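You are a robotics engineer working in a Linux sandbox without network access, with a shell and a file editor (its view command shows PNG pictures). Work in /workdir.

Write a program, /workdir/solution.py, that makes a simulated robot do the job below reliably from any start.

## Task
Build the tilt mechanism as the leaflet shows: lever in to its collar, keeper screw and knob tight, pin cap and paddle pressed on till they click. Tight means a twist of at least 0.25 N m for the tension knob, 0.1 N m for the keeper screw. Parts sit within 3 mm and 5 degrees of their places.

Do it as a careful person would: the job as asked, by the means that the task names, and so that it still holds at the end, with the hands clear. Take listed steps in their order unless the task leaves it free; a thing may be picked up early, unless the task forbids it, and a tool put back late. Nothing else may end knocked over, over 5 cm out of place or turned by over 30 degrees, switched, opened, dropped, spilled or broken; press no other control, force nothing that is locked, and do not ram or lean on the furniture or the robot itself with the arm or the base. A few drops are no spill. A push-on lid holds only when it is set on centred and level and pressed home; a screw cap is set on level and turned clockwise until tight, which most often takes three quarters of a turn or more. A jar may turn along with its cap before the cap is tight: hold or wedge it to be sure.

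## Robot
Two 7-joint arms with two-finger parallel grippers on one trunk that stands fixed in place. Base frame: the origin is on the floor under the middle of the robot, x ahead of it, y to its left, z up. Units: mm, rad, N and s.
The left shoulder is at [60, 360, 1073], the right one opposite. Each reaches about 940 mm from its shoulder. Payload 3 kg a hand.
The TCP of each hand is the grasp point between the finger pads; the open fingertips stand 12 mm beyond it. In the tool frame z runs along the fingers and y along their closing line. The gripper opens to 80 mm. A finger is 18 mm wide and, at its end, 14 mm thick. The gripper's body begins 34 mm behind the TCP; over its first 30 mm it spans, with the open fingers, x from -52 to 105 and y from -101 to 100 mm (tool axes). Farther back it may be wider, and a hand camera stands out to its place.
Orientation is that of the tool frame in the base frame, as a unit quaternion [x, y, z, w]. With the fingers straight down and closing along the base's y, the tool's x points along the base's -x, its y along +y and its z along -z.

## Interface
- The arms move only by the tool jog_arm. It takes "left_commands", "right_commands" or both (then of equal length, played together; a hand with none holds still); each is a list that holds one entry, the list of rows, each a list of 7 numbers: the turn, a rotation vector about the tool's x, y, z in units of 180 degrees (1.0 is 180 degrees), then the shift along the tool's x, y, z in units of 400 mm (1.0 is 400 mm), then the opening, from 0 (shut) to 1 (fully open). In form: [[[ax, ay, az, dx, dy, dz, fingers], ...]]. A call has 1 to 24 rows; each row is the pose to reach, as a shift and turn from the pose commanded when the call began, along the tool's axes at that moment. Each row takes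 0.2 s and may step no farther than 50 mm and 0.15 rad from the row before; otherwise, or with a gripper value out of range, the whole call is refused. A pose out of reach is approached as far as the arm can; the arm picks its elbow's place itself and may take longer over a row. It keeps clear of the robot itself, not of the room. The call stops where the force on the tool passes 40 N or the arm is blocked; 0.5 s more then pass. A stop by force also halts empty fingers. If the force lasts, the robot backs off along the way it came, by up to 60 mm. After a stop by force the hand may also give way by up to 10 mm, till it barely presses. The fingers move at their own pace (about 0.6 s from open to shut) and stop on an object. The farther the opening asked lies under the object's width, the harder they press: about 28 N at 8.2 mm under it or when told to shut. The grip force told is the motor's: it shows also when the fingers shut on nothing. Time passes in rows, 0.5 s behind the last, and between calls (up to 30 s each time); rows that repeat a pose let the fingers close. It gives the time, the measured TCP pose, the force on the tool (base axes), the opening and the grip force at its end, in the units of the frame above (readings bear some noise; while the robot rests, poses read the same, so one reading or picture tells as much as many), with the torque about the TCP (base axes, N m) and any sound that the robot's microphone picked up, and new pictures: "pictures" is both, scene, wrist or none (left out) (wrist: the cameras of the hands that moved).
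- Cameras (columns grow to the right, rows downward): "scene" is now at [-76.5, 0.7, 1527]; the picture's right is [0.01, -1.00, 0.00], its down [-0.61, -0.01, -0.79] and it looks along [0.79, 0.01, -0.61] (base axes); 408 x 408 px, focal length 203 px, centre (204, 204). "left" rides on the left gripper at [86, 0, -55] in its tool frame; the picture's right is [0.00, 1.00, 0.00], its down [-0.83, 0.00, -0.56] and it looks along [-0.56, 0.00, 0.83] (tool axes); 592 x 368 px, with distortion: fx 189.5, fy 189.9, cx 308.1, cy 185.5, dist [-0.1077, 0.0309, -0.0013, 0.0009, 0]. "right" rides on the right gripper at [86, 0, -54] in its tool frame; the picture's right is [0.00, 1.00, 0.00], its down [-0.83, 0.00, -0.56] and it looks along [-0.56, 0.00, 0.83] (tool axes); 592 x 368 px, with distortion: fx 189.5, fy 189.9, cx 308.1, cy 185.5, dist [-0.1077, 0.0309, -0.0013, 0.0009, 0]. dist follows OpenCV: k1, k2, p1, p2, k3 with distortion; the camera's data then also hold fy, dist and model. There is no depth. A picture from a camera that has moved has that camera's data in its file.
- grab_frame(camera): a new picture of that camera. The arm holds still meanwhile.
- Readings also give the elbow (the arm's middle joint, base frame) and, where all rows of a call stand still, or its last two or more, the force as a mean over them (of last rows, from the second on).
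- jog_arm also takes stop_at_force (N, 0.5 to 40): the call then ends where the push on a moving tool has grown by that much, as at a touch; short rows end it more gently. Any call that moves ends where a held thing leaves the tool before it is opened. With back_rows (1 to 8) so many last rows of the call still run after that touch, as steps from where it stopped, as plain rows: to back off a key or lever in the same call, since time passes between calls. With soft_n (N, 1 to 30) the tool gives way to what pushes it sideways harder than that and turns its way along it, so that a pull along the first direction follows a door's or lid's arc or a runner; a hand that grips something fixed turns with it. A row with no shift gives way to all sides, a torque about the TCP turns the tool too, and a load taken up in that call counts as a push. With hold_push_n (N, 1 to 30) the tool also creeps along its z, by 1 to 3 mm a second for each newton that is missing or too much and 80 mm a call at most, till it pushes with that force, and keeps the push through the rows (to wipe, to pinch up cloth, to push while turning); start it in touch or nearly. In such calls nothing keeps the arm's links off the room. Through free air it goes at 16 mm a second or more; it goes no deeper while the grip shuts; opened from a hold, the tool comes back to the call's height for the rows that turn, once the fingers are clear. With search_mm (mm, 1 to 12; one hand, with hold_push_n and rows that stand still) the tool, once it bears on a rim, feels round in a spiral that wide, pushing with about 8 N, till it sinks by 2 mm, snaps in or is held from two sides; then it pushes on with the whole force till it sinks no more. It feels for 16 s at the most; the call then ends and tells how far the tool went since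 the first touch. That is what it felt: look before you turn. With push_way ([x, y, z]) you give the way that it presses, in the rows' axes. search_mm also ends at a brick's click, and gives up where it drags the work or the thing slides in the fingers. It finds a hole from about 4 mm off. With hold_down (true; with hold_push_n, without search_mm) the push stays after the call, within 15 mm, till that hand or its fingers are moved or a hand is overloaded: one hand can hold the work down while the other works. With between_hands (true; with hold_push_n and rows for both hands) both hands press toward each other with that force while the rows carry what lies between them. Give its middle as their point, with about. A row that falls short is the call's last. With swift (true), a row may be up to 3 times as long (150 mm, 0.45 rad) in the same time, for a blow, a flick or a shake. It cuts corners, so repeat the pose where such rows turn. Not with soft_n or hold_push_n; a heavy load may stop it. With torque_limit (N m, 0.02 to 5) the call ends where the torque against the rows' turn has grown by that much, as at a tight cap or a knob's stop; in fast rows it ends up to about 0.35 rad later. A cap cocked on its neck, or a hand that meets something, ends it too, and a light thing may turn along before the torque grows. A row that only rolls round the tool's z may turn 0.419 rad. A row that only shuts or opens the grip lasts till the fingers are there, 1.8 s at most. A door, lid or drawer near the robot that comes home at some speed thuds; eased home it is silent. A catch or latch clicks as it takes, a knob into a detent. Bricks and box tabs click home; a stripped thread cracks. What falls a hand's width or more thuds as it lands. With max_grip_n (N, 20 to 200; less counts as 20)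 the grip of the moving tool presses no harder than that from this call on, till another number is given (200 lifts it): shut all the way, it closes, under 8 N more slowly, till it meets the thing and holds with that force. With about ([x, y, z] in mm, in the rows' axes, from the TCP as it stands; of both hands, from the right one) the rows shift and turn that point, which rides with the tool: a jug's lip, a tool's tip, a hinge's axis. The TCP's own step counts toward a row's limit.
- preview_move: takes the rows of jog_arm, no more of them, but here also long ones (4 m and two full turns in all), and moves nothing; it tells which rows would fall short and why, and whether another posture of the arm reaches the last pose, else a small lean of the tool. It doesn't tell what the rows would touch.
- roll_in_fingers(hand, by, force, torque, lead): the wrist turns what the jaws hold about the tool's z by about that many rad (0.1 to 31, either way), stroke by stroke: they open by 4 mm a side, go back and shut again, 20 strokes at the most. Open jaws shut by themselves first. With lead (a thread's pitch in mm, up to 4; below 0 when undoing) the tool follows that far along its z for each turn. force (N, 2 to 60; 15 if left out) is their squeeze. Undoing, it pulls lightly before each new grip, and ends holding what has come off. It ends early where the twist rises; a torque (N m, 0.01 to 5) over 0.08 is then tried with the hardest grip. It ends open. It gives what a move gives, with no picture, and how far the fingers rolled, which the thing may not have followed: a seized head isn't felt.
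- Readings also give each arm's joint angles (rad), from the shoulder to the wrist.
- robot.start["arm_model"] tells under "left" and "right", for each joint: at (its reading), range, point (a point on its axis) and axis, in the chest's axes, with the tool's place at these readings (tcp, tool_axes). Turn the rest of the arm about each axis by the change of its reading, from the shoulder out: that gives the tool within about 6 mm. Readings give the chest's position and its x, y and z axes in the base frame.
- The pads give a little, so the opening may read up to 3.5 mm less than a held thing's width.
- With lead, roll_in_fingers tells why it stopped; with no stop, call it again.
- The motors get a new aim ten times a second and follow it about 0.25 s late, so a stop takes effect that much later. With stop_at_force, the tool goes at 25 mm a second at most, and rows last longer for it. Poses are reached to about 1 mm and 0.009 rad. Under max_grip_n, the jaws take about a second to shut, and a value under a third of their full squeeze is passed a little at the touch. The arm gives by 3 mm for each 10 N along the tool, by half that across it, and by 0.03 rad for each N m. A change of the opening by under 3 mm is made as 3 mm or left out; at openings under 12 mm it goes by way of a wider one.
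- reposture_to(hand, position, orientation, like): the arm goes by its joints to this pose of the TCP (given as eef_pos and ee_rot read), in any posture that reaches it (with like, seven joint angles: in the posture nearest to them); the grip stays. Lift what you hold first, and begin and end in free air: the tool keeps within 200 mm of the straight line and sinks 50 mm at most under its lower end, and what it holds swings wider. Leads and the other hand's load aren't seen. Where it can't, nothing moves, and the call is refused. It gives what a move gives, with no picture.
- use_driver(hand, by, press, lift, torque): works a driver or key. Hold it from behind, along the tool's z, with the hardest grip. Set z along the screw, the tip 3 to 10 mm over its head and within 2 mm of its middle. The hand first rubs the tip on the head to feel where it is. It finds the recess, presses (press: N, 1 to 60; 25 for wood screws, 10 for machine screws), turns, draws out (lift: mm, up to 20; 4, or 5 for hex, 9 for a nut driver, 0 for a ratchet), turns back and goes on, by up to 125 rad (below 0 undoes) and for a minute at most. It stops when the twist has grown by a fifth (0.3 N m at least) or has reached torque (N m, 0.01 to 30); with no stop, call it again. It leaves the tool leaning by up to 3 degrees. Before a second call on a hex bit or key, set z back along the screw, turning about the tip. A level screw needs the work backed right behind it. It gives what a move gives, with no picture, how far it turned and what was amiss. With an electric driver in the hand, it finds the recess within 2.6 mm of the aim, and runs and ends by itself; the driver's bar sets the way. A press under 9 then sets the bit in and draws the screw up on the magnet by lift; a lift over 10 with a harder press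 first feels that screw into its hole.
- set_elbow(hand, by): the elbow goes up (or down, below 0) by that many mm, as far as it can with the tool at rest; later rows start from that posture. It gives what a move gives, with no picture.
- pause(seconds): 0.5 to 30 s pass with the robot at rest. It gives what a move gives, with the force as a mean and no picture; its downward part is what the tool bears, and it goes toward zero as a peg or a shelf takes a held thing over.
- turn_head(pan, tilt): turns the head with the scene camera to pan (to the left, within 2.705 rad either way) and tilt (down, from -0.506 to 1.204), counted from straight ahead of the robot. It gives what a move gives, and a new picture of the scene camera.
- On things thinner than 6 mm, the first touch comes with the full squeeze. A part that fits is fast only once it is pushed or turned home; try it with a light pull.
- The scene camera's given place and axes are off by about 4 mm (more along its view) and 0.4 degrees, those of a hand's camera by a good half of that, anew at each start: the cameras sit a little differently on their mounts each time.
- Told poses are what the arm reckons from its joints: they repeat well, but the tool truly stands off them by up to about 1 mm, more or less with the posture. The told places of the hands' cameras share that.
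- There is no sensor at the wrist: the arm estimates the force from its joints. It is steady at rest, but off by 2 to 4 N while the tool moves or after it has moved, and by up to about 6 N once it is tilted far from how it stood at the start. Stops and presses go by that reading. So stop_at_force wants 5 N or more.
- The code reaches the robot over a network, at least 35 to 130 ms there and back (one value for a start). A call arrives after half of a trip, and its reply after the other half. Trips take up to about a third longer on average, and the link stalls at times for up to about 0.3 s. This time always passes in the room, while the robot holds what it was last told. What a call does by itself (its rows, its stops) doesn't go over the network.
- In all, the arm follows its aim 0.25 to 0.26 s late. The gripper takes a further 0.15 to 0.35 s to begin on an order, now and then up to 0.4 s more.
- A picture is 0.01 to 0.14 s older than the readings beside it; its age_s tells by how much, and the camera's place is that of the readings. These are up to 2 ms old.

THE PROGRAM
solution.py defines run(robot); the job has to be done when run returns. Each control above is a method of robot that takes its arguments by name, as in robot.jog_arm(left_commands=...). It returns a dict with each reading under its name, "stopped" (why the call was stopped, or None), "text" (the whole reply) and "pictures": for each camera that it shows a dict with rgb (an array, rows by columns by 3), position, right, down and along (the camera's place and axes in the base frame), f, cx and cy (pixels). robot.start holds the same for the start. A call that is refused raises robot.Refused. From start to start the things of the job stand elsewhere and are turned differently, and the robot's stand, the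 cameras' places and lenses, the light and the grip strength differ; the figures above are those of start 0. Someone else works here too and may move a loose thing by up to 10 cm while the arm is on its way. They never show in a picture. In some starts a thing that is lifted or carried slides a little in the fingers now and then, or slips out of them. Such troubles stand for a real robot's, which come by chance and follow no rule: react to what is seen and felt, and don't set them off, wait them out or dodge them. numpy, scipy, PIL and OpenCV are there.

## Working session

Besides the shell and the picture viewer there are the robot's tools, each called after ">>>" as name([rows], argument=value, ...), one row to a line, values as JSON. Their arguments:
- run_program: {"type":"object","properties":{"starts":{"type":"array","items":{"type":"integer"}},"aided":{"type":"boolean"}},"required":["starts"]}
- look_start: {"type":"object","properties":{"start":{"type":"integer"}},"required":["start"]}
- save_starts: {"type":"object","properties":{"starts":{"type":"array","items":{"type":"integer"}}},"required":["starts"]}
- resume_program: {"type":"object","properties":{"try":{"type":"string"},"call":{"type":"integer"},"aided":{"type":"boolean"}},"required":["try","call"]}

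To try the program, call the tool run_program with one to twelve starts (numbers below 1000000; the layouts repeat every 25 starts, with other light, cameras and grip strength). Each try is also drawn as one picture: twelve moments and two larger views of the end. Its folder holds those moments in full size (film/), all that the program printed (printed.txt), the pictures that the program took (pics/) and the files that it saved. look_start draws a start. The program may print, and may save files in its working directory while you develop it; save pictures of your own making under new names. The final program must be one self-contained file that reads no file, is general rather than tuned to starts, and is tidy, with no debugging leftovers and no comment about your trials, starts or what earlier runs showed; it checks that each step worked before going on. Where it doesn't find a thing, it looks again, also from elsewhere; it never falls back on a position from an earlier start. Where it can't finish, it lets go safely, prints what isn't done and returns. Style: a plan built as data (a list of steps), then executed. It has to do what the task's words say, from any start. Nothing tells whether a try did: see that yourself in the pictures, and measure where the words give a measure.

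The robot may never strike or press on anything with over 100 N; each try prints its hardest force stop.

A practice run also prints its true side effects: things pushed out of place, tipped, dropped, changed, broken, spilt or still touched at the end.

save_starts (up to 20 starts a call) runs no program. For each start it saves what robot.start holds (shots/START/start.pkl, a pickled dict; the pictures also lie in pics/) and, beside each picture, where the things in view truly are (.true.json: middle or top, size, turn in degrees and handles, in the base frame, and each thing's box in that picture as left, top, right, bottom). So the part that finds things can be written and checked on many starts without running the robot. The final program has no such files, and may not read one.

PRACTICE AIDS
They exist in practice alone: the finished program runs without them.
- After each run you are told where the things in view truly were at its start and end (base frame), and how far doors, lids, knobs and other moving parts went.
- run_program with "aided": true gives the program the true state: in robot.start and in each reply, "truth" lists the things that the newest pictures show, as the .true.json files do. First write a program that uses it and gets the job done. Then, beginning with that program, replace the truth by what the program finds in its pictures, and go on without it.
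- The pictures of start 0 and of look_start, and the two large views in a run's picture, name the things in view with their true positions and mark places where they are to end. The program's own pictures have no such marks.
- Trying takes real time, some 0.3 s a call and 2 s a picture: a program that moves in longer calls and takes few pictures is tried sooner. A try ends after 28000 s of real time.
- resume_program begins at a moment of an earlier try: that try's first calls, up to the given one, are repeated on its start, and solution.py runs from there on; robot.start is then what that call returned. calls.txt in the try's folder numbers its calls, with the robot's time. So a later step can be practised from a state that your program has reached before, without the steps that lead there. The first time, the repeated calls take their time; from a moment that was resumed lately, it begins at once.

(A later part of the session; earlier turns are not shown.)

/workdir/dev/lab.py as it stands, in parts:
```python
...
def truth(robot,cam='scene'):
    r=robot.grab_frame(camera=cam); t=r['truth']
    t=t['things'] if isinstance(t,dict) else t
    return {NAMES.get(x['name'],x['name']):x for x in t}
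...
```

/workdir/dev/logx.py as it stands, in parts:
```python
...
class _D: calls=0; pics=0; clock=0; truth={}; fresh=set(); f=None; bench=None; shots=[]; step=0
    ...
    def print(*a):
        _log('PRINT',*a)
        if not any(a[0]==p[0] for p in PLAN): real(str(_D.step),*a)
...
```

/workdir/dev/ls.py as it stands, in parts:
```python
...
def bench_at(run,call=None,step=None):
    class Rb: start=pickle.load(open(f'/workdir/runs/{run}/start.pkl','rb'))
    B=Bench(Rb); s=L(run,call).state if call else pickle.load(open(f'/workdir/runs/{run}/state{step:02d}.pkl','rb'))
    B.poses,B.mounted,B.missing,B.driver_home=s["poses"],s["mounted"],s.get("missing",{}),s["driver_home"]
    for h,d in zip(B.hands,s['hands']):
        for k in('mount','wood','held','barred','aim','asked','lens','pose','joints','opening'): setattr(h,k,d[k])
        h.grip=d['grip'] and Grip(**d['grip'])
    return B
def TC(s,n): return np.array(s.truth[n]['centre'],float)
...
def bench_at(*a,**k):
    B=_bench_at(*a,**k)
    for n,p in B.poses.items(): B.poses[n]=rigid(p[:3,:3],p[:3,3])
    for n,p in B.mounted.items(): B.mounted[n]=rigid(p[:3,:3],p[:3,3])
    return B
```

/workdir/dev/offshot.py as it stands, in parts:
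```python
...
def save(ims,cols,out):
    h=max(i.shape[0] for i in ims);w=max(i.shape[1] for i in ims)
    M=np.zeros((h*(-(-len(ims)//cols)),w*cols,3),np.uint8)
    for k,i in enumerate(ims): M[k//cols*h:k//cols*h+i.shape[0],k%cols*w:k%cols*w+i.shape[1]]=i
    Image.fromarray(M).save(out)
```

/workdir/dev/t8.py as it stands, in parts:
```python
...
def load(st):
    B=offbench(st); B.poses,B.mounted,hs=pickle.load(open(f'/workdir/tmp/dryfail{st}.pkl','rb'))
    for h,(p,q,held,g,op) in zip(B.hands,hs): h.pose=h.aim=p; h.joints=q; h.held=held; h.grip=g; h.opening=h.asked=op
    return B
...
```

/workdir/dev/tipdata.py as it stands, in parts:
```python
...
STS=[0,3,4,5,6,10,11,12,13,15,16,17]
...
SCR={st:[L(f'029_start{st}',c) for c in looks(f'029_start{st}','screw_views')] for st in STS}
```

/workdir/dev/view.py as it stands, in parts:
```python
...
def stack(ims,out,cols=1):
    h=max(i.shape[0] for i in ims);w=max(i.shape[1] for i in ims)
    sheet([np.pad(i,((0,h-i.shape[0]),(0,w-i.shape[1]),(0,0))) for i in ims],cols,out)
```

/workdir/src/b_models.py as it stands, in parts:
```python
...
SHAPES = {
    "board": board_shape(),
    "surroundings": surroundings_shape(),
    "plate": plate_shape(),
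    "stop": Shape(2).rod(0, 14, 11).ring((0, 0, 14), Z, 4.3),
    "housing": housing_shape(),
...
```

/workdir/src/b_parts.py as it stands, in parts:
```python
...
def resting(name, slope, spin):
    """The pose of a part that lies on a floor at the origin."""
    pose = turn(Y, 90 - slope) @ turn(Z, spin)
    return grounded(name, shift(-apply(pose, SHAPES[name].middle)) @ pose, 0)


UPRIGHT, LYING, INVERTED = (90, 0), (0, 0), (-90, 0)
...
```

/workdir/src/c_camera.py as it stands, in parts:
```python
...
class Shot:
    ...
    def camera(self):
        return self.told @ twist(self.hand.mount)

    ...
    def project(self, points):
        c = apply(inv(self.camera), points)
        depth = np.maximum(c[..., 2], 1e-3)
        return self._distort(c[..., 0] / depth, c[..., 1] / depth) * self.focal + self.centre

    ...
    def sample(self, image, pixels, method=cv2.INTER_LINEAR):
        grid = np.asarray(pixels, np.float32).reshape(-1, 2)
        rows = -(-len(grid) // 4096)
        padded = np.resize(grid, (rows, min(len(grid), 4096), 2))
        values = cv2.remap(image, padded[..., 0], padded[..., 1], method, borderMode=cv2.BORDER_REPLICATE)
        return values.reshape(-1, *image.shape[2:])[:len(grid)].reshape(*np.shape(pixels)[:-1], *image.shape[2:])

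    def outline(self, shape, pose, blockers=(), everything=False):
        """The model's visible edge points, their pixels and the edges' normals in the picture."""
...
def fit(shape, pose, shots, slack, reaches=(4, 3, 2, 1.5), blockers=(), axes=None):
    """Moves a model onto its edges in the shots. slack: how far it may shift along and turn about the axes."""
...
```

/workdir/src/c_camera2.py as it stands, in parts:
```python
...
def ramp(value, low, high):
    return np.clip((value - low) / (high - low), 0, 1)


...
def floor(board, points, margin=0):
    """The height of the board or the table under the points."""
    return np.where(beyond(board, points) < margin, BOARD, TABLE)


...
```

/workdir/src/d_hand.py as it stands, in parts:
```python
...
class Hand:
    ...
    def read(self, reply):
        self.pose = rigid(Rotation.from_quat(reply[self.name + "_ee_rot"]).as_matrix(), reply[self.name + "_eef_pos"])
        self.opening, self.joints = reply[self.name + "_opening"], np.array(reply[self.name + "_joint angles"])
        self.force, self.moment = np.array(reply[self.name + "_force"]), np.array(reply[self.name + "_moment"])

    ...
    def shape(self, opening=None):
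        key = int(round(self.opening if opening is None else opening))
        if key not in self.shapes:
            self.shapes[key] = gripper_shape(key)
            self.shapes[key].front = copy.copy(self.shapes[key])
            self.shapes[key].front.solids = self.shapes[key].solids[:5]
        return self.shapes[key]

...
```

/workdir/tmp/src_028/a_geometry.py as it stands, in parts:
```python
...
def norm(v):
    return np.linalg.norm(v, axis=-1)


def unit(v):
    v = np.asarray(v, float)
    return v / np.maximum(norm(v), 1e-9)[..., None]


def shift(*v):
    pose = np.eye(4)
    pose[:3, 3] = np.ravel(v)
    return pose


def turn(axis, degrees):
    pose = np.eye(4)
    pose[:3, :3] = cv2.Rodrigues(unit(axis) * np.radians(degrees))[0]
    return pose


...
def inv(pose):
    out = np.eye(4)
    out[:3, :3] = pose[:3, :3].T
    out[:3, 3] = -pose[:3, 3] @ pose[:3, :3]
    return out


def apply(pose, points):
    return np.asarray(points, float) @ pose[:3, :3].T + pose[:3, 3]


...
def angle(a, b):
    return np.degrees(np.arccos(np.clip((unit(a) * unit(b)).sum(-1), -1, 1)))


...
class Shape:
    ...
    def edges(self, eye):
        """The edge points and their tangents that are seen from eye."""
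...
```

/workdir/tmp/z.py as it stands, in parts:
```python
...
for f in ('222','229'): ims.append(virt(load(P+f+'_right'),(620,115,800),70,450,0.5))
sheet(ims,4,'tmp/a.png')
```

```bash
cd /workdir; cat dev/tipdata.py; echo ------; cat dev/ls.py; echo ------; cat dev/col1.py; echo -----; cat dev/logx.py; echo ----; cat /tmp/p1.py; cat dev/build.sh; cat dev/dryall.sh
```

```text
exec(open('dev/ls.py').read())
STS=[0,3,4,5,6,10,11,12,13,15,16,17]
def looks(run,word): return [int(l.split()[0]) for l in open(f'/workdir/runs/{run}/log.txt') if ' LOOK ' in l and word in l]
TIP={st:[L(f'029_start{st}',c) for c in looks(f'029_start{st}','sight_tip')+looks(f'029_start{st}','tip2')] for st in STS}
SCR={st:[L(f'029_start{st}',c) for c in looks(f'029_start{st}','screw_views')] for st in STS}
------
"""exec(open('dev/ls.py').read()): L(run,call) -> Shot with .truth .state ; bench_at(run,call)"""
exec(open('/workdir/dev/base.py').read())
from PIL import Image
class FH:
    shapes={}; shape=Hand.shape
def L(run,call):
    d=pickle.load(open(f'/workdir/runs/{run}/shots/{call:04d}.pkl','rb'))
    hs=d['state']['hands'][d['hand']=='right']; h=FH(); h.name=d['hand']
    for k,v in hs.items(): setattr(h,k,v)
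    pic=dict(d['pic']); pic['rgb']=cv2.imdecode(pic['rgb'],1)
    s=Shot(pic,h); s.truth,s.fresh,s.state,s.no=d['truth'],d['fresh'],d['state'],call
    return s
def calls(run): return [int(f[-8:-4]) for f in sorted(glob.glob(f'/workdir/runs/{run}/shots/*.pkl'))]
def bench_at(run,call=None,step=None):
    class Rb: start=pickle.load(open(f'/workdir/runs/{run}/start.pkl','rb'))
    B=Bench(Rb); s=L(run,call).state if call else pickle.load(open(f'/workdir/runs/{run}/state{step:02d}.pkl','rb'))
    B.poses,B.mounted,B.missing,B.driver_home=s["poses"],s["mounted"],s.get("missing",{}),s["driver_home"]
    for h,d in zip(B.hands,s['hands']):
        for k in('mount','wood','held','barred','aim','asked','lens','pose','joints','opening'): setattr(h,k,d[k])
        h.grip=d['grip'] and Grip(**d['grip'])
    return B
def TC(s,n): return np.array(s.truth[n]['centre'],float)
exec(open('/workdir/dev/offshot.py').read().split('def overlay')[1].join(['def overlay','']))
_bench_at=bench_at
def bench_at(*a,**k):
    B=_bench_at(*a,**k)
    for n,p in B.poses.items(): B.poses[n]=rigid(p[:3,:3],p[:3,3])
    for n,p in B.mounted.items(): B.mounted[n]=rigid(p[:3,:3],p[:3,3])
    return B
------


def screw_views(B):
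    h=B.right; t=np.array(_D.truth['screw']['centre'],float) if 'screw' in _D.truth else B.middle('screw')
    B.park(B.left)
    for k,az in enumerate((-100,-65,-30,0,30,65,100,-100,-45,0,45,100)):
        tools=[];costs=[]
        for daz,tilt,far in itertools.product((0,12,-12),(0,-11,12),(1,1.2,1.4)):
            tool=turn(Z,az+daz)@turn(Y,tilt)@DOWN; cam=tool@h.lens
            d=cam[:3,2] if k<7 else unit(turn(Z,az+daz)[:3,:3]@(0.18,0,-1))
            eye=t-d*(132 if k<7 else 108)*far
            tools.append(shift(eye-cam[:3,3])@tool); costs.append(abs(daz)/12+abs(tilt)/12+5*(far-1))
        best,_=B.rate(h,[[x] for x in tools],80,B.cloud(h),costs,12)
        if best is None: continue
        try: B.travel(h,tools[best],80); h.look()
        except Trouble: pass
def tip2(B):
    h=B.left
    h.line(h.aim@turn(Z,-25*np.sign(h.joints[6]))); h.look()
    h.line(shift(0,0,-25)@h.aim); h.look()
PLAN[3:]=[('screw views',screw_views),('take',take_driver),('tip2',tip2),('return',return_driver),('withdraw',withdraw)]
-----


# ================================================================ DEV LOGGER (not part of the final program)
import pickle, os, json, time, traceback, sys
_NAMES={'mechanism plate':'plate','rubber stop':'stop','rocker housing':'housing','pivot pin':'pin','tension spring':'spring','spring sleeve':'sleeve','spring washer':'washer','height lever':'lever','lever keeper':'keeper','short gas lift':'gas lift','pin cap':'cap','tension knob':'knob','height paddle':'paddle','cross screwdriver':'screwdriver','keeper screw':'screw'}
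class _D: calls=0; pics=0; clock=0; truth={}; fresh=set(); f=None; bench=None; shots=[]; step=0
def _log(*a):
    if _D.f is None: _D.f=open('log.txt','a',buffering=1)
    _D.f.write('%4d %6.1f '%(_D.calls,_D.clock)+' '.join(str(x) for x in a)+'\n')
def _r(v,n=1): return np.round(np.asarray(v,float),n).tolist()
def _where(): return '>'.join(f.name for f in traceback.extract_stack()[:-2] if not f.name.startswith(('_','<')) and f.name not in('run','carry_out','call','rows','line','main','wrapper'))[-70:]
def _err(name,pose):
    t=_D.truth.get(name)
    if t is None: return 'notruth'
    e=apply(pose,SHAPES[name].middle)-np.array(t['centre'])
    s='err%s'%_r(e)
    if name in('plate','housing','keeper'): s+=' dyaw %.1f'%((heading(pose)-t['yaw']-(-90 if name=='keeper' else 90)+180)%360-180)
    return s+(' tilt %.0f'%t.get('tilt',0))+('' if name in _D.fresh else ' STALE')
def _rel(name):
    t,p=_D.truth.get(name),_D.truth.get('plate')
    if not t or not p: return ''
    P=shift(p['centre'][0],p['centre'][1],749)@turn(Z,p['yaw']+90)
    return 'true-in-plate %s want %s'%(_r(apply(inv(P),t['centre'])),_r(apply(SEATS[name],SHAPES[name].middle)) if name in SEATS else '')
_call=Hand.call
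def _call2(self,control,**a):
    try: reply=_call(self,control,**a)
    finally: _D.calls+=1
    _D.clock=reply.get('clock',0)
    opts={k:(len(v[0]) if k.endswith('commands') else v) for k,v in a.items()}
    extra=[l for l in reply['text'].splitlines() if l.startswith('heard')] if control=='jog_arm' else [l for l in reply['text'].splitlines() if not l.startswith(('left_','right_','chest','head ','clock'))]
    _log(self.name[0],control[:4],str(opts).replace('_commands','').replace("'",'').replace('stop_at_force','saf'),'p',_r(self.pose[:3,3]),'z',_r(self.pose[:3,2],2),'F',_r(self.force),'op %.1f'%self.opening,
         'q',_r(self.joints,1),'STOP:'+str(reply['stopped']) if reply['stopped'] else '',extra or '',_where())
    return reply
Hand.call=_call2
_track=Hand.track
def _track2(self,poses,stopped):
    _track(self,poses,stopped)
    if apart(poses[0],poses[-1])>.01:
        with open('track.txt','a') as f: f.write(json.dumps([_D.calls,self.name,bool(stopped),self.held,_r((poses[-1]-poses[-2])[:3,3],2),_r((self.pose-poses[-1])[:3,3],2),_r(rotvec(self.pose@inv(poses[-1])),2),_r(self.force),_r(self.doubt,2),round(apart(poses[0],poses[-1]),1)])+'\n')
Hand.track=_track2
def _look(self):
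    reply=self.robot.grab_frame(camera=self.name); _D.calls+=1; _D.pics+=1; _D.clock=reply.get('clock',_D.clock)
    _D.fresh=set()
    for x in reply.get('truth') or []:
        n=_NAMES.get(x['name'],x['name']); _D.truth[n]=x; _D.fresh.add(n)
    pic=reply['pictures'][self.name]; self.pose=camera_pose(pic)@inv(self.lens); shot=Shot(pic,self); shot.no=_D.calls; B=_D.bench
    os.makedirs('shots',exist_ok=True)
    pickle.dump(dict(pic={**pic,'rgb':cv2.imencode('.png',np.asarray(pic['rgb'],np.uint8))[1]},hand=self.name,truth=dict(_D.truth),fresh=_D.fresh,state=_state(B)),open('shots/%04d.pkl'%_D.calls,'wb'))
    _log(self.name[0],'LOOK',_where())
    return shot
Hand.look=_look
def _state(B):
    return dict(poses=dict(B.poses),mounted=dict(B.mounted),missing=dict(B.missing),watcher=B.watcher and B.watcher.name,driver_home=B.driver_home,calls=_D.calls,step=_D.step,truth=dict(_D.truth),
        hands=[dict(mount=h.mount,wood=h.wood,held=h.held,grip=h.grip and dict(vars(h.grip)),sounds=list(h.sounds),barred=list(h.barred),aim=h.aim,asked=h.asked,doubt=h.doubt.copy(),move=h.move and (dict(vars(h.move.grip)),h.move.source),lens=h.lens,pose=h.pose,joints=h.joints,opening=h.opening) for h in B.hands])
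_fit=fit
def fit(shape,pose,shots,slack,*a,**k):
    f=_fit(shape,pose,shots,slack,*a,**k); who=sys._getframe(1).f_code.co_name
    if who not in('examine','<listcomp>','find_board'):
        n=next(n for n,s in SHAPES.items() if s is shape)
        _log('  FIT',who,n,'shots',[getattr(s,'no',0) for s in shots],'sup %.2f n %d'%(f.support,f.count),'moved',_r(apply(f.pose,shape.middle)-apply(pose,shape.middle)),'turned',_r(rotvec(f.pose@inv(pose))),_err(n,f.pose))
    return f
_exam=Evidence.examine
def _exam2(self,name,pose):
    f=_exam(self,name,pose)
    if sys._getframe(1).f_code.co_name=='confirm': _log('  EXAM',name,'sup %.2f n %d'%(f.support,f.count),_err(name,f.pose))
    return f
Evidence.examine=_exam2
_search=Evidence.search
def _search2(self,name,*a,**k):
    t=time.process_time(); fits=_search(self,name,*a,**k)
    _log('  SEARCH',name,' | '.join('%.2f %s'%(f.support,_err(name,f.pose)) for f in distinct(name,fits)[:3]),'cpu %.1f'%(time.process_time()-t))
    return fits
Evidence.search=_search2
_confirm=confirm
def confirm(B,name,pose):
    ok=_confirm(B,name,pose); _log('  CONFIRM',name,ok,_err(name,B.poses[name]) if ok else '', 'z',_r(B.poses[name][:3,2],2) if ok else ''); return ok
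_pick=pick
def pick(B,m):
    _log('  PICK',m.name,m.hand.name,'grip',PARTS[m.name].grips.index(m.grip),'cost %.1f'%m.cost,'to',_r(m.target.pose[:3,3])); return _pick(B,m)
_seat=check_seat
def check_seat(B,h,name):
    try: return _seat(B,h,name)
    finally: _log('  SEAT',name,name in B.mounted,_rel(name))
_insert=insert
def insert(B,h,spin):
    name=h.held
    try: return _insert(B,h,spin)
    finally: _log('  INSERTED',name,name in B.mounted,'in seat frame',_r((inv(B.seat(name))@h.pose@inv(h.grip.pose))[:3,3]))
_cal=calibrate
def calibrate(h,*a):
    p=_cal(h,*a); _log('  MOUNT',h.name,_r(h.mount,2),'' if p is None else _err('plate',p)); return p
_tinit=Trouble.__init__
def _tinit2(self,*a): _tinit(self,*a); _log('TROUBLE',*a,_where())
Trouble.__init__=_tinit2
_carry=carry_out
def carry_out(B,action,*a):
    _D.bench=B; _D.step=next((i for i,p in enumerate(PLAN) if p[1] is action and p[2:]==a),-1)
    _log('==== STEP',_D.step,action.__name__,*a,'cpu %.0f'%time.process_time())
    pickle.dump(_state(B),open('state%02d.pkl'%_D.step,'wb'))
    if _D.step>_CFG.get('until',99): raise SystemExit
    return _carry(B,action,*a)
_CFG=json.load(open('/workdir/tmp/cfg.json')) if os.path.exists('/workdir/tmp/cfg.json') else {}
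_binit=Bench.__init__
def _binit2(B,robot):
    if 'state' in _CFG:
        first=pickle.load(open(_CFG['start'],'rb'))
        for k in('arm_model','pictures'): robot.start[k]=first[k]
    else: pickle.dump({k:robot.start[k] for k in robot.start},open('start.pkl','wb'))
    _binit(B,robot); _D.bench=B
    for x in robot.start.get('truth') or []: _D.truth[_NAMES.get(x['name'],x['name'])]=x
    if 'state' in _CFG:
        s=pickle.load(open(_CFG['state'],'rb')); _D.calls=s['calls']; _D.truth=s['truth']
        B.poses,B.mounted,B.missing,B.driver_home=s["poses"],s["mounted"],s.get("missing",{}),s["driver_home"]; B.watcher=s['watcher'] and getattr(B,s['watcher'])
        for h,d in zip(B.hands,s['hands']):
            for k in('mount','wood','held','sounds','barred','aim','asked','lens','doubt'): setattr(h,k,d[k])
            h.move=d['move'] and Move(0,h,h.held,Grip(**d['move'][0]),d['move'][1],None)
            h.grip=d['grip'] and Grip(**d['grip'])
Bench.__init__=_binit2
_run=run
def run(robot):
    global print
    real=print
    def print(*a):
        _log('PRINT',*a)
        if not any(a[0]==p[0] for p in PLAN): real(str(_D.step),*a)
    if 'state' in _CFG:
        k=pickle.load(open(_CFG['state'],'rb'))['step']
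        PLAN[:k]=[('skip',lambda b:None)]*k
    try: _run(robot)
    except SystemExit: real('until')
    except Exception:
        _log('CRASH',traceback.format_exc()); real('CRASH',traceback.format_exc()[-400:])
    _log('END cpu %.0f'%time.process_time())
----
import re
def sub(f,a,b,n=1):
    p='/workdir/src/'+f; s=open(p).read()
    assert s.count(a)>=1,(f,a)
    assert n==0 or s.count(a)==n,(f,a,s.count(a))
    open(p,'w').write(s.replace(a,b))
#!/bin/sh
# build.sh [extra files]: concatenates src/*.py and the extras into solution.py
cd /workdir; cat src/*.py "$@" > solution.py; python3 -m py_compile solution.py
cd /workdir; export OMP_NUM_THREADS=1 OPENBLAS_NUM_THREADS=1
echo ${@:-$(seq 0 19)} | tr ' ' '\n' | xargs -P2 -n1 python3 dev/dry.py 2>&1 | sed 's/ calls [0-9]*//; s/ short 0//; s/ | paddle:r g[12] c[0-9.]*//; s/pin:l g2 c[0-9.]*//' | sort -n
```

```bash
cd /workdir; export OMP_NUM_THREADS=1; cat > dev/s1.py <<'E'
exec(open('dev/tipdata.py').read())
rows=[]
for st in STS:
    r=[]
    S=SCR[st]; t=TC(S[0],'screw')
    print(st,len(S),np.round(t,1),{k:v for k,v in S[0].truth['screw'].items() if k in('yaw','tilt','size')},[int(norm(s.camera[:3,3]-t)) for s in S],[int(angle(s.camera[:3,3]-t,Z)) for s in S])
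    for s in S[-5:]:
        u,v=s.project(t).round().astype(int)
        c=np.uint8(s.rgb[max(v-24,0):v+24,max(u-24,0):u+24]); c=cv2.resize(c,(144,144),interpolation=cv2.INTER_CUBIC)
        cv2.putText(c,str(st),(2,12),0,.45,(255,0,0),1); r.append(c)
    rows.append(np.hstack(r))
Image.fromarray(np.hstack([np.vstack(rows[:6]),np.vstack(rows[6:])])).save('tmp/a.png')
E
python3 dev/s1.py
```

```text
0 12 [ 626. -462.  744.] {'size': [11.0, 11.0, 16.0], 'yaw': 16.0, 'tilt': 76} [132, 132, 132, 133, 132, 134, 133, 108, 109, 108, 130, 131] [34, 34, 33, 33, 34, 33, 34, 10, 10, 10, 10, 10]
3 12 [ 552. -212.  744.] {'size': [11.0, 11.0, 16.0], 'yaw': -31.0, 'tilt': 76} [133, 133, 133, 132, 133, 132, 132, 108, 131, 109, 108, 108] [22, 34, 34, 34, 34, 34, 34, 10, 10, 10, 10, 10]
4 12 [ 776. -359.  748.] {'size': [11.0, 11.0, 16.0], 'yaw': -107.0, 'tilt': 180} [131, 131, 131, 131, 157, 157, 131, 108, 108, 108, 108, 130] [34, 34, 33, 33, 33, 33, 33, 9, 9, 9, 8, 9]
5 12 [ 617. -352.  753.] {'size': [11.0, 11.0, 16.0], 'yaw': 146.0, 'tilt': 76} [133, 160, 161, 134, 134, 161, 160, 109, 110, 131, 132, 132] [33, 34, 33, 33, 34, 34, 34, 9, 9, 10, 10, 10]
6 12 [ 577. -279.  744.] {'size': [11.0, 11.0, 16.0], 'yaw': 148.0, 'tilt': 76} [131, 131, 131, 131, 130, 131, 130, 107, 150, 128, 149, 106] [35, 35, 34, 34, 34, 34, 34, 10, 10, 10, 10, 10]
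10 12 [ 572. -258.  744.] {'size': [11.0, 11.0, 16.0], 'yaw': 90.0, 'tilt': 76} [128, 129, 129, 130, 130, 129, 129, 107, 150, 129, 130, 107] [32, 32, 33, 32, 32, 32, 32, 7, 8, 8, 8, 7]
11 12 [ 703. -441.  753.] {'size': [11.0, 11.0, 16.0], 'yaw': 104.0, 'tilt': 76} [133, 159, 159, 133, 133, 133, 159, 109, 109, 131, 109, 109] [33, 33, 33, 33, 33, 33, 33, 9, 9, 9, 10, 10]
12 12 [ 581. -353.  744.] {'size': [11.0, 11.0, 16.0], 'yaw': -121.0, 'tilt': 76} [131, 131, 131, 132, 131, 132, 131, 107, 107, 108, 129, 108] [33, 33, 34, 34, 34, 33, 33, 9, 9, 9, 9, 9]
13 12 [ 692. -414.  753.] {'size': [11.0, 11.0, 16.0], 'yaw': -118.0, 'tilt': 76} [133, 133, 133, 133, 133, 133, 133, 109, 110, 109, 132, 131] [33, 33, 33, 33, 33, 33, 33, 9, 9, 10, 10, 10]
15 12 [ 563. -258.  744.] {'size': [11.0, 11.0, 16.0], 'yaw': 164.0, 'tilt': 76} [131, 131, 130, 130, 130, 130, 129, 106, 149, 127, 127, 106] [34, 34, 34, 33, 34, 34, 34, 10, 10, 9, 9, 10]
16 12 [ 572. -185.  744.] {'size': [11.0, 11.0, 16.0], 'yaw': 171.0, 'tilt': 76} [135, 135, 135, 135, 135, 134, 135, 111, 133, 132, 132, 110] [22, 34, 33, 33, 33, 33, 33, 10, 10, 10, 10, 10]
17 12 [ 575. -184.  748.] {'size': [11.0, 11.0, 16.0], 'yaw': 165.0, 'tilt': 180} [139, 140, 140, 139, 140, 139, 139, 116, 137, 138, 116, 116] [21, 33, 33, 33, 33, 33, 33, 10, 10, 10, 11, 10]
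```

View /workdir/tmp/a.png

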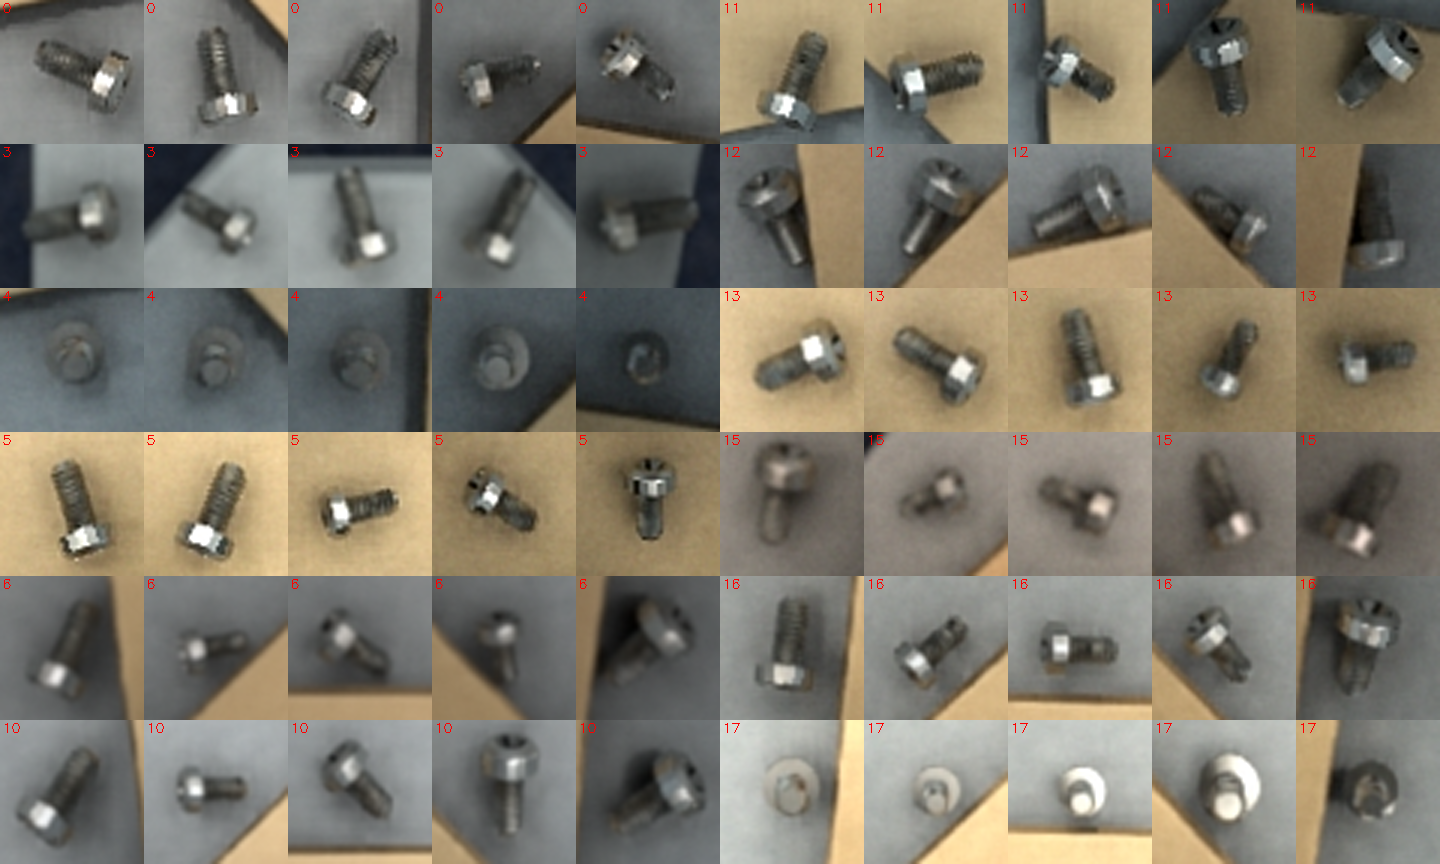

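```bash
cd /workdir; export OMP_NUM_THREADS=1; cat > dev/s2.py <<'E'
exec(open('dev/tipdata.py').read())
import time
def grain(shot,eps,sig,sig2):
    tone=np.log(cv2.GaussianBlur(shot.rgb,(0,0),sig)+15)
    gx,gy=(cv2.Sobel(tone,-1,*o,ksize=3,scale=1/8) for o in((1,0),(0,1)))
    xx,yy,xy=(gx*gx).mean(2),(gy*gy).mean(2),(gx*gy).mean(2)
    l=np.dstack([xx-yy,2*xy])/(xx+yy+eps**2)[...,None]
    return cv2.GaussianBlur(l,(0,0),sig2) if sig2 else l
POSES=[turn(Z,y)@resting('screw',14,0) for y in range(0,360,15)]+[resting('screw',*INVERTED)]
def scan(shot,board,centre,R,P,step=1.0):
    g=np.arange(-R,R+.1,step); xy=np.stack(np.meshgrid(g,g,indexing='ij'),-1)+centre[:2]
    ground=np.dstack([xy,floor(board,np.dstack([xy,xy[...,:1]]))]); c=np.r_[centre[:2],ground[...,2].mean()]
    lay=grain(shot,*P); moves=shot.project(ground+4*Z)-shot.project(c+4*Z); out=[]
    for pose in POSES:
        _,px,n=shot.outline(SHAPES['screw'],shift(c)@pose,everything=True)
        v=shot.sample(lay,px+moves[:,:,None])
        out.append((v*np.c_[n[:,0]**2-n[:,1]**2,2*n[:,0]*n[:,1]]).sum(-1).mean(-1))
    return np.array(out),ground
if __name__=='__main__':
  for P in [(0.03,0.7,0),(0.015,0.7,0),(0.05,0.7,0)]:
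    print(P)
    for st in STS:
        S=SCR[st]; t=TC(S[0],'screw'); B=bench_at(f'029_start{st}',S[0].no)
        sc=[]; 
        for s in S: a,ground=scan(s,B.board,t+(.3,-.4,0),14,P); sc.append(a)
        sc=np.array(sc); k,i,j=np.unravel_index(sc.mean(0).argmax(),sc.shape[1:]); ref=shift(ground[i,j])@POSES[k]
        txt='%2d all k%2d e%s s%.2f |'%(st,k,np.round(apply(ref,SHAPES['screw'].middle)-t,1),sc.mean(0).max())
        for name,idx in (('obl',range(7)),('top',range(7,12))):
          for n in (2,3):
            bad=0;tot=0;ss=[];mg=[]
            for c in itertools.combinations(idx,n):
                if min(np.diff(c))<(2 if name=='obl' else 1): continue
                m=sc[list(c)].mean(0); k2,i2,j2=np.unravel_index(m.argmax(),m.shape)
                ok=np.hypot(i2-i,j2-j)<=2 and ((k==24)==(k2==24)) and abs((k2-k+12)%24-12)<=1
                bad+=not ok; tot+=1; ss.append(m.max())
            txt+=' %s%d %d/%d %.2f'%(name,n,bad,tot,min(ss))
        print(txt)
E
python3 dev/s2.py
```

```text
(0.03, 0.7, 0)
 0 all k22 e[ 1.3 -0.4  0.2] s0.25 | obl2 1/15 0.25 obl3 0/10 0.25 top2 6/10 0.27 top3 6/10 0.25
 3 all k 1 e[-0.7 -0.4  0.2] s0.29 | obl2 6/15 0.23 obl3 1/10 0.23 top2 8/10 0.38 top3 6/10 0.38
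 4 all k24 e[ 0.3  0.6 -0.2] s0.39 | obl2 0/15 0.36 obl3 0/10 0.37 top2 3/10 0.27 top3 3/10 0.30
 5 all k19 e[ 0.3 -0.4  0.2] s0.38 | obl2 0/15 0.29 obl3 0/10 0.35 top2 1/10 0.34 top3 0/10 0.36
 6 all k16 e[-0.7  0.6  0.2] s0.28 | obl2 1/15 0.26 obl3 0/10 0.27 top2 10/10 0.28 top3 10/10 0.29
10 all k24 e[-5.7 -2.4  3.8] s0.32 | obl2 13/15 0.26 obl3 7/10 0.25 top2 0/10 0.41 top3 0/10 0.41
11 all k16 e[ 0.3 -0.4  0.2] s0.30 | obl2 1/15 0.26 obl3 0/10 0.28 top2 2/10 0.25 top3 2/10 0.24
12 all k 7 e[-1.7 -0.4  0.2] s0.35 | obl2 3/15 0.27 obl3 0/10 0.30 top2 2/10 0.37 top3 0/10 0.37
13 all k 1 e[-0.7 -0.4  0.2] s0.28 | obl2 2/15 0.24 obl3 0/10 0.23 top2 5/10 0.32 top3 3/10 0.29
15 all k 5 e[-0.7 -0.4  0.2] s0.21 | obl2 7/15 0.22 obl3 4/10 0.19 top2 10/10 0.26 top3 8/10 0.22
16 all k18 e[0.3 0.6 0.2] s0.26 | obl2 5/15 0.24 obl3 1/10 0.21 top2 9/10 0.29 top3 9/10 0.26
17 all k24 e[ 0.3  0.6 -0.2] s0.39 | obl2 1/15 0.32 obl3 0/10 0.34 top2 1/10 0.35 top3 0/10 0.37
(0.015, 0.7, 0)
 0 all k22 e[ 1.3 -0.4  0.2] s0.27 | obl2 2/15 0.26 obl3 0/10 0.27 top2 9/10 0.31 top3 8/10 0.29
 3 all k 1 e[ 0.3 -0.4  0.2] s0.31 | obl2 8/15 0.26 obl3 1/10 0.25 top2 8/10 0.41 top3 6/10 0.40
 4 all k24 e[ 0.3  0.6 -0.2] s0.43 | obl2 0/15 0.39 obl3 0/10 0.40 top2 5/10 0.35 top3 7/10 0.36
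 5 all k19 e[ 0.3 -0.4  0.2] s0.39 | obl2 0/15 0.31 obl3 0/10 0.37 top2 2/10 0.36 top3 0/10 0.38
 6 all k16 e[-0.7  0.6  0.2] s0.31 | obl2 1/15 0.29 obl3 0/10 0.30 top2 10/10 0.30 top3 10/10 0.31
10 all k24 e[-5.7 -2.4  3.8] s0.35 | obl2 13/15 0.29 obl3 8/10 0.27 top2 0/10 0.46 top3 0/10 0.45
11 all k16 e[ 0.3 -0.4  0.2] s0.31 | obl2 1/15 0.28 obl3 0/10 0.30 top2 6/10 0.31 top3 4/10 0.30
12 all k 7 e[-1.7 -0.4  0.2] s0.38 | obl2 3/15 0.29 obl3 0/10 0.32 top2 3/10 0.39 top3 1/10 0.40
13 all k 1 e[-0.7 -0.4  0.2] s0.31 | obl2 4/15 0.27 obl3 0/10 0.25 top2 6/10 0.35 top3 3/10 0.32
15 all k 5 e[-0.7  0.6  0.2] s0.23 | obl2 8/15 0.25 obl3 3/10 0.24 top2 10/10 0.29 top3 8/10 0.26
16 all k18 e[0.3 0.6 0.2] s0.28 | obl2 8/15 0.27 obl3 3/10 0.26 top2 9/10 0.30 top3 9/10 0.27
17 all k24 e[ 0.3  0.6 -0.2] s0.43 | obl2 1/15 0.34 obl3 0/10 0.37 top2 1/10 0.41 top3 0/10 0.40
(0.05, 0.7, 0)
 0 all k22 e[ 0.3 -0.4  0.2] s0.22 | obl2 1/15 0.22 obl3 0/10 0.22 top2 6/10 0.23 top3 7/10 0.22
 3 all k 1 e[-0.7 -0.4  0.2] s0.26 | obl2 8/15 0.20 obl3 0/10 0.20 top2 8/10 0.34 top3 5/10 0.35
 4 all k24 e[ 0.3  0.6 -0.2] s0.34 | obl2 0/15 0.32 obl3 0/10 0.34 top2 3/10 0.20 top3 2/10 0.23
 5 all k19 e[ 0.3 -0.4  0.2] s0.35 | obl2 0/15 0.25 obl3 0/10 0.31 top2 0/10 0.30 top3 0/10 0.32
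 6 all k16 e[-0.7  0.6  0.2] s0.24 | obl2 3/15 0.22 obl3 0/10 0.23 top2 10/10 0.27 top3 10/10 0.26
10 all k15 e[-1.7  0.6  0.2] s0.28 | obl2 4/15 0.21 obl3 1/10 0.21 top2 10/10 0.36 top3 10/10 0.35
11 all k16 e[ 0.3 -0.4  0.2] s0.27 | obl2 0/15 0.24 obl3 0/10 0.25 top2 2/10 0.22 top3 1/10 0.22
12 all k 7 e[-1.7 -0.4  0.2] s0.32 | obl2 0/15 0.23 obl3 0/10 0.28 top2 2/10 0.33 top3 0/10 0.32
13 all k 1 e[-0.7 -0.4  0.2] s0.25 | obl2 1/15 0.20 obl3 0/10 0.20 top2 5/10 0.28 top3 3/10 0.24
15 all k 5 e[-0.7 -0.4  0.2] s0.17 | obl2 7/15 0.19 obl3 1/10 0.15 top2 10/10 0.21 top3 8/10 0.17
16 all k18 e[0.3 0.6 0.2] s0.23 | obl2 3/15 0.21 obl3 2/10 0.19 top2 8/10 0.27 top3 9/10 0.24
17 all k24 e[ 0.3  0.6 -0.2] s0.35 | obl2 1/15 0.26 obl3 0/10 0.29 top2 0/10 0.31 top3 0/10 0.34
```

```bash
cd /workdir; export OMP_NUM_THREADS=1; cat > dev/s3.py <<'E'
__name__='x'
exec(open('dev/s2.py').read())
rows=[]; REF={}
for st in STS:
    S=SCR[st]; t=TC(S[0],'screw'); B=bench_at(f'029_start{st}',S[0].no)
    sc=[]
    for s in S: a,ground=scan(s,B.board,t,3,(0.04,.7,0),0.5); sc.append(a)
    m=np.mean(sc,0); down=st in(4,17)
    if down: m[:24]=-1
    else: m[24]=-1
    k,i,j=np.unravel_index(m.argmax(),m.shape); ref=shift(ground[i,j])@POSES[k]
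    ref=fit(SHAPES['screw'],ref,S,(1,1,.3,.3,.3,5),(1.5,1.5,1)).pose; REF[st]=ref
    print(st,np.round(apply(ref,SHAPES['screw'].middle)-t,1),np.round(np.degrees(np.arctan2(ref[1,2],ref[0,2]))),S[0].truth['screw']['yaw'])
    r=[]
    for s in S[7:10]:
        u,v=s.project(t).round().astype(int); K=6
        c=np.uint8(s.rgb[v-20:v+20,u-20:u+20]); c=cv2.resize(c,None,fx=K,fy=K,interpolation=cv2.INTER_CUBIC)
        for p in s.outline(SHAPES['screw'],ref,everything=True)[1]:
            cv2.circle(c,tuple(((p-(u-20,v-20)+.5)*K).astype(int)),1,(255,0,0),-1)
        cv2.putText(c,str(st),(2,12),0,.45,(255,255,0),1); r.append(c)
    rows.append(np.hstack(r))
pickle.dump(REF,open('tmp/screw_ref.pkl','wb'))
Image.fromarray(np.hstack([np.vstack(rows[:4]),np.vstack(rows[4:8])])).save('tmp/a.png')
E
python3 dev/s3.py
```

```text
0 [ 0.9 -0.2  0.2] -32.0 16.0
3 [-0.1 -0.6  0.2] 16.0 -31.0
4 [ 0.5  0.1 -0.1] 121.0 -107.0
5 [ 0.6 -0.6  0.4] -79.0 146.0
6 [-0.8  0.2  0.2] -121.0 148.0
10 [-1.8  0.5  0.3] -136.0 90.0
11 [ 0.1 -0.4  0.2] -124.0 104.0
12 [-1.9 -0.6  0.4] 108.0 -121.0
13 [-1.  -0.2  0.2] 12.0 -118.0
15 [-1.2 -0.4  0.1] 75.0 164.0
16 [ 0.2 -0.1  0.2] -93.0 171.0
17 [ 0.3  0.5 -0.2] 38.0 165.0
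```

View /workdir/tmp/a.png

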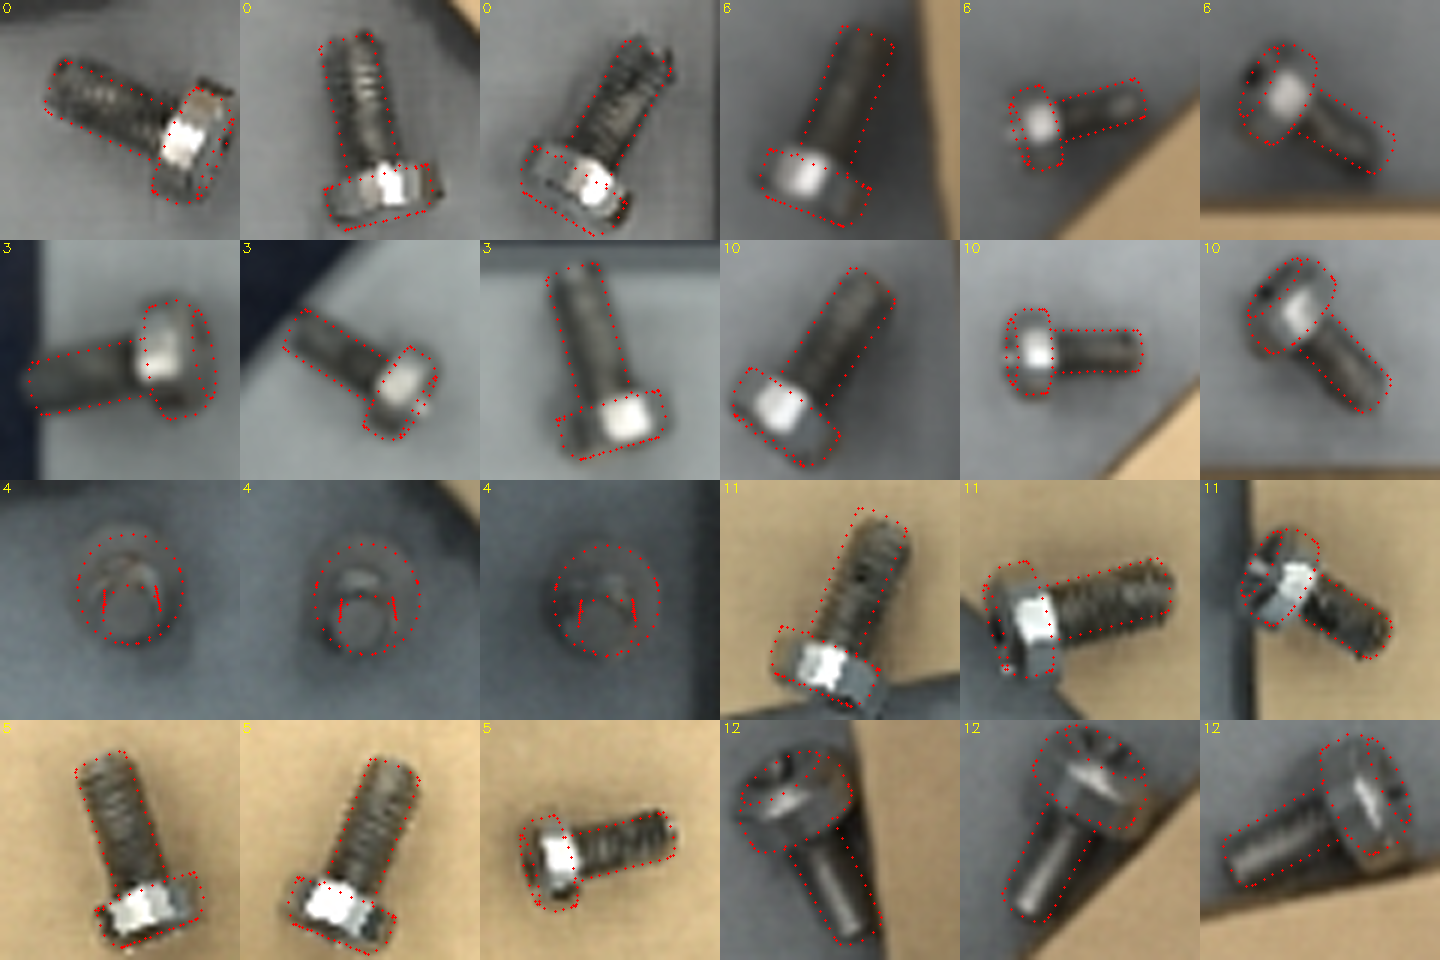

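```bash
cd /workdir; export OMP_NUM_THREADS=1; cat > dev/s4.py <<'E'
exec(open('dev/tipdata.py').read())
import time
REF=pickle.load(open('tmp/screw_ref.pkl','rb'))
def grain(shot,eps,sig,sig2):
    tone=np.log(cv2.GaussianBlur(shot.rgb,(0,0),sig)+15)
    gx,gy=(cv2.Sobel(tone,-1,*o,ksize=3,scale=1/8) for o in((1,0),(0,1)))
    xx,yy,xy=(gx*gx).mean(2),(gy*gy).mean(2),(gx*gy).mean(2)
    l=np.dstack([xx-yy,2*xy])/(xx+yy+eps**2)[...,None]
    return l-cv2.GaussianBlur(l,(0,0),sig2) if sig2 else l
POSES=[turn(Z,y)@resting('screw',14,0) for y in range(0,360,15)]+[resting('screw',*INVERTED)]
def scan(shot,board,centre,R,P,step=1.0):
    g=np.arange(-R,R+.1,step); xy=np.stack(np.meshgrid(g,g,indexing='ij'),-1)+centre[:2]
    ground=np.dstack([xy,floor(board,np.dstack([xy,xy[...,:1]]))]); c=np.r_[centre[:2],ground[...,2].mean()]
    lay=grain(shot,*P); moves=shot.project(ground+4*Z)-shot.project(c+4*Z); out=[]; W=[]
    for pose in POSES:
        pose=shift(c)@pose; eye=shot.camera[:3,3]
        p,t=SHAPES['screw'].edges(apply(inv(pose),eye)); p,t=apply(pose,p),t@pose[:3,:3].T
        px=shot.project(p); a=unit(shot.project(p+.1*t)-px); w=norm(np.cross(t,unit(eye-c)))
        v=shot.sample(lay,px+moves[:,:,None])
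        out.append((v*(-w[:,None]*np.c_[a[:,0]**2-a[:,1]**2,2*a[:,0]*a[:,1]])).sum((-1,-2))); W.append(w.sum())
    return np.array(out),np.array(W),ground
def good(pose,ref):
    m=SHAPES['screw'].middle
    return norm(apply(pose,m)-apply(ref,m))<2 and angle(pose[:3,2],ref[:3,2])<20
if __name__=='__main__':
  for P in [(0.03,0.7,0),(0.03,0.7,6),(0.03,0.7,3),(0.015,0.7,3),(0.06,0.7,3)]:
    D={}
    for st in STS:
        S=SCR[st]; t=TC(S[0],'screw'); B=bench_at(f'029_start{st}',S[0].no)
        r=[scan(s,B.board,t+(.3,-.4,0),14,P) for s in S]; D[st]=np.array([x[0] for x in r]),np.array([x[1] for x in r]),r[0][2]
    for pw in (0,.5):
      txt='%s pw %s'%(P,pw)
      for name,idx in (('obl',range(7)),('top',range(7,12))):
          for n in (2,3):
            bad=[];tot=0
            for st in STS:
              sc,W,ground=D[st]; sc=sc/W[...,None,None]**pw
              for c in itertools.combinations(idx,n):
                if min(np.diff(c))<(2 if name=='obl' else 1): continue
                m=sc[list(c)].mean(0); k,i,j=np.unravel_index(m.argmax(),m.shape); tot+=1
                if not good(shift(ground[i,j])@POSES[k],REF[st]): bad.append(st)
            txt+='\n   %s%d %d/%d %s'%(name,n,len(bad),tot,{s:bad.count(s) for s in set(bad)})
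      print(txt)
E
python3 dev/s4.py
```

```text
(0.03, 0.7, 0) pw 0
   obl2 23/180 {3: 3, 10: 3, 12: 1, 13: 1, 15: 5, 16: 4, 17: 6}
   obl3 6/120 {16: 2, 17: 1, 15: 3}
   top2 9/120 {16: 2, 10: 1, 6: 3, 15: 3}
   top3 8/120 {16: 1, 10: 1, 6: 4, 15: 2}
(0.03, 0.7, 0) pw 0.5
   obl2 21/180 {3: 3, 10: 3, 12: 2, 13: 1, 15: 5, 16: 4, 17: 3}
   obl3 5/120 {16: 2, 15: 3}
   top2 17/120 {0: 1, 6: 5, 10: 3, 13: 1, 15: 4, 16: 3}
   top3 12/120 {16: 2, 10: 1, 6: 6, 15: 3}
(0.03, 0.7, 6) pw 0
   obl2 29/180 {3: 2, 4: 1, 6: 5, 10: 3, 12: 4, 13: 1, 15: 4, 16: 4, 17: 5}
   obl3 9/120 {16: 4, 13: 1, 6: 1, 15: 3}
   top2 18/120 {0: 1, 6: 8, 10: 3, 15: 4, 16: 2}
   top3 16/120 {16: 2, 10: 2, 6: 8, 15: 4}
(0.03, 0.7, 6) pw 0.5
   obl2 30/180 {0: 1, 3: 2, 6: 5, 10: 4, 12: 4, 13: 2, 15: 5, 16: 4, 17: 3}
   obl3 9/120 {6: 1, 10: 1, 13: 1, 15: 3, 16: 3}
   top2 28/120 {0: 1, 6: 8, 10: 7, 13: 3, 15: 6, 16: 3}
   top3 28/120 {6: 9, 10: 8, 11: 1, 13: 1, 15: 6, 16: 3}
(0.03, 0.7, 3) pw 0
   obl2 42/180 {3: 6, 4: 1, 6: 3, 10: 5, 12: 5, 13: 4, 15: 5, 16: 5, 17: 8}
   obl3 9/120 {3: 1, 10: 1, 15: 1, 16: 3, 17: 3}
   top2 33/120 {0: 2, 5: 1, 6: 7, 10: 3, 11: 5, 12: 1, 13: 1, 15: 7, 16: 5, 17: 1}
   top3 19/120 {0: 1, 6: 8, 10: 1, 11: 3, 15: 3, 16: 3}
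(0.03, 0.7, 3) pw 0.5
   obl2 41/180 {0: 1, 3: 7, 4: 1, 6: 2, 10: 5, 12: 5, 13: 5, 15: 5, 16: 5, 17: 5}
   obl3 10/120 {3: 2, 10: 1, 12: 1, 15: 2, 16: 3, 17: 1}
   top2 40/120 {0: 2, 5: 1, 6: 7, 10: 7, 11: 5, 12: 1, 13: 3, 15: 8, 16: 5, 17: 1}
   top3 31/120 {0: 2, 6: 8, 10: 6, 11: 4, 15: 6, 16: 5}
(0.015, 0.7, 3) pw 0
   obl2 51/180 {0: 2, 3: 7, 4: 1, 6: 4, 10: 6, 12: 5, 13: 8, 15: 4, 16: 6, 17: 8}
   obl3 16/120 {3: 1, 10: 2, 13: 2, 15: 3, 16: 5, 17: 3}
   top2 38/120 {0: 2, 4: 1, 5: 1, 6: 7, 10: 4, 11: 4, 13: 2, 15: 7, 16: 5, 17: 5}
   top3 27/120 {0: 2, 6: 7, 10: 3, 11: 4, 13: 1, 15: 6, 16: 3, 17: 1}
(0.015, 0.7, 3) pw 0.5
   obl2 52/180 {0: 3, 3: 8, 4: 1, 6: 3, 10: 6, 11: 1, 12: 5, 13: 9, 15: 6, 16: 5, 17: 5}
   obl3 16/120 {3: 2, 10: 2, 12: 1, 13: 2, 15: 4, 16: 5}
   top2 44/120 {0: 2, 4: 1, 5: 2, 6: 7, 10: 7, 11: 5, 13: 4, 15: 7, 16: 6, 17: 3}
   top3 35/120 {0: 2, 6: 8, 10: 6, 11: 4, 13: 2, 15: 7, 16: 5, 17: 1}
(0.06, 0.7, 3) pw 0
   obl2 41/180 {3: 4, 4: 1, 6: 5, 10: 5, 12: 5, 13: 3, 15: 3, 16: 5, 17: 10}
   obl3 11/120 {3: 1, 6: 1, 13: 1, 15: 3, 16: 3, 17: 2}
   top2 37/120 {0: 2, 4: 2, 5: 1, 6: 8, 10: 3, 11: 5, 12: 2, 13: 2, 15: 8, 16: 2, 17: 2}
   top3 23/120 {0: 2, 4: 1, 6: 10, 10: 1, 11: 3, 15: 4, 16: 1, 17: 1}
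(0.06, 0.7, 3) pw 0.5
   obl2 37/180 {3: 5, 4: 1, 6: 2, 10: 5, 12: 4, 13: 3, 15: 5, 16: 5, 17: 7}
   obl3 11/120 {3: 2, 13: 1, 15: 3, 16: 3, 17: 2}
   top2 36/120 {0: 2, 5: 1, 6: 8, 10: 3, 11: 5, 12: 1, 13: 4, 15: 8, 16: 4}
   top3 28/120 {0: 2, 6: 10, 10: 4, 11: 4, 13: 1, 15: 5, 16: 2}
```

```bash
cd /workdir; export OMP_NUM_THREADS=1; cat > dev/s5.py <<'E'
__name__='x'
exec(open('dev/s4.py').read())
rows=[]
for st in STS:
    S=SCR[st]; ref=REF[st]; c=apply(ref,SHAPES['screw'].middle); a=unit(ref[:3,2]*(1,1,0)); b=np.cross(Z,a)
    g=np.arange(-14,14,.25); P=c+g[None,:,None]*a+g[:,None,None]*b; P[...,2]=c[2]-(4 if st in(4,17) else .5)
    ims=[];fg=[]
    for s in S[7:]:
        bg=cv2.medianBlur(np.uint8(s.rgb),35).astype(np.float32)
        d=np.log((s.smooth+15)/(bg+15))
        ims.append(s.sample(d.mean(2),s.project(P),cv2.INTER_CUBIC)); fg.append(s.sample(np.abs(d).max(2),s.project(P)))
    t=[np.clip(128+200*x,0,255) for x in ims[:3]+[np.mean(ims,0)]]+[255*np.mean(ramp(np.array(fg),.08,.3),0)]
    rows.append(np.uint8(np.hstack(t)))
Image.fromarray(np.hstack([np.vstack(rows[:6]),np.vstack(rows[6:])])).save('tmp/a.png')
E
python3 dev/s5.py
```

```text
(no output)
```

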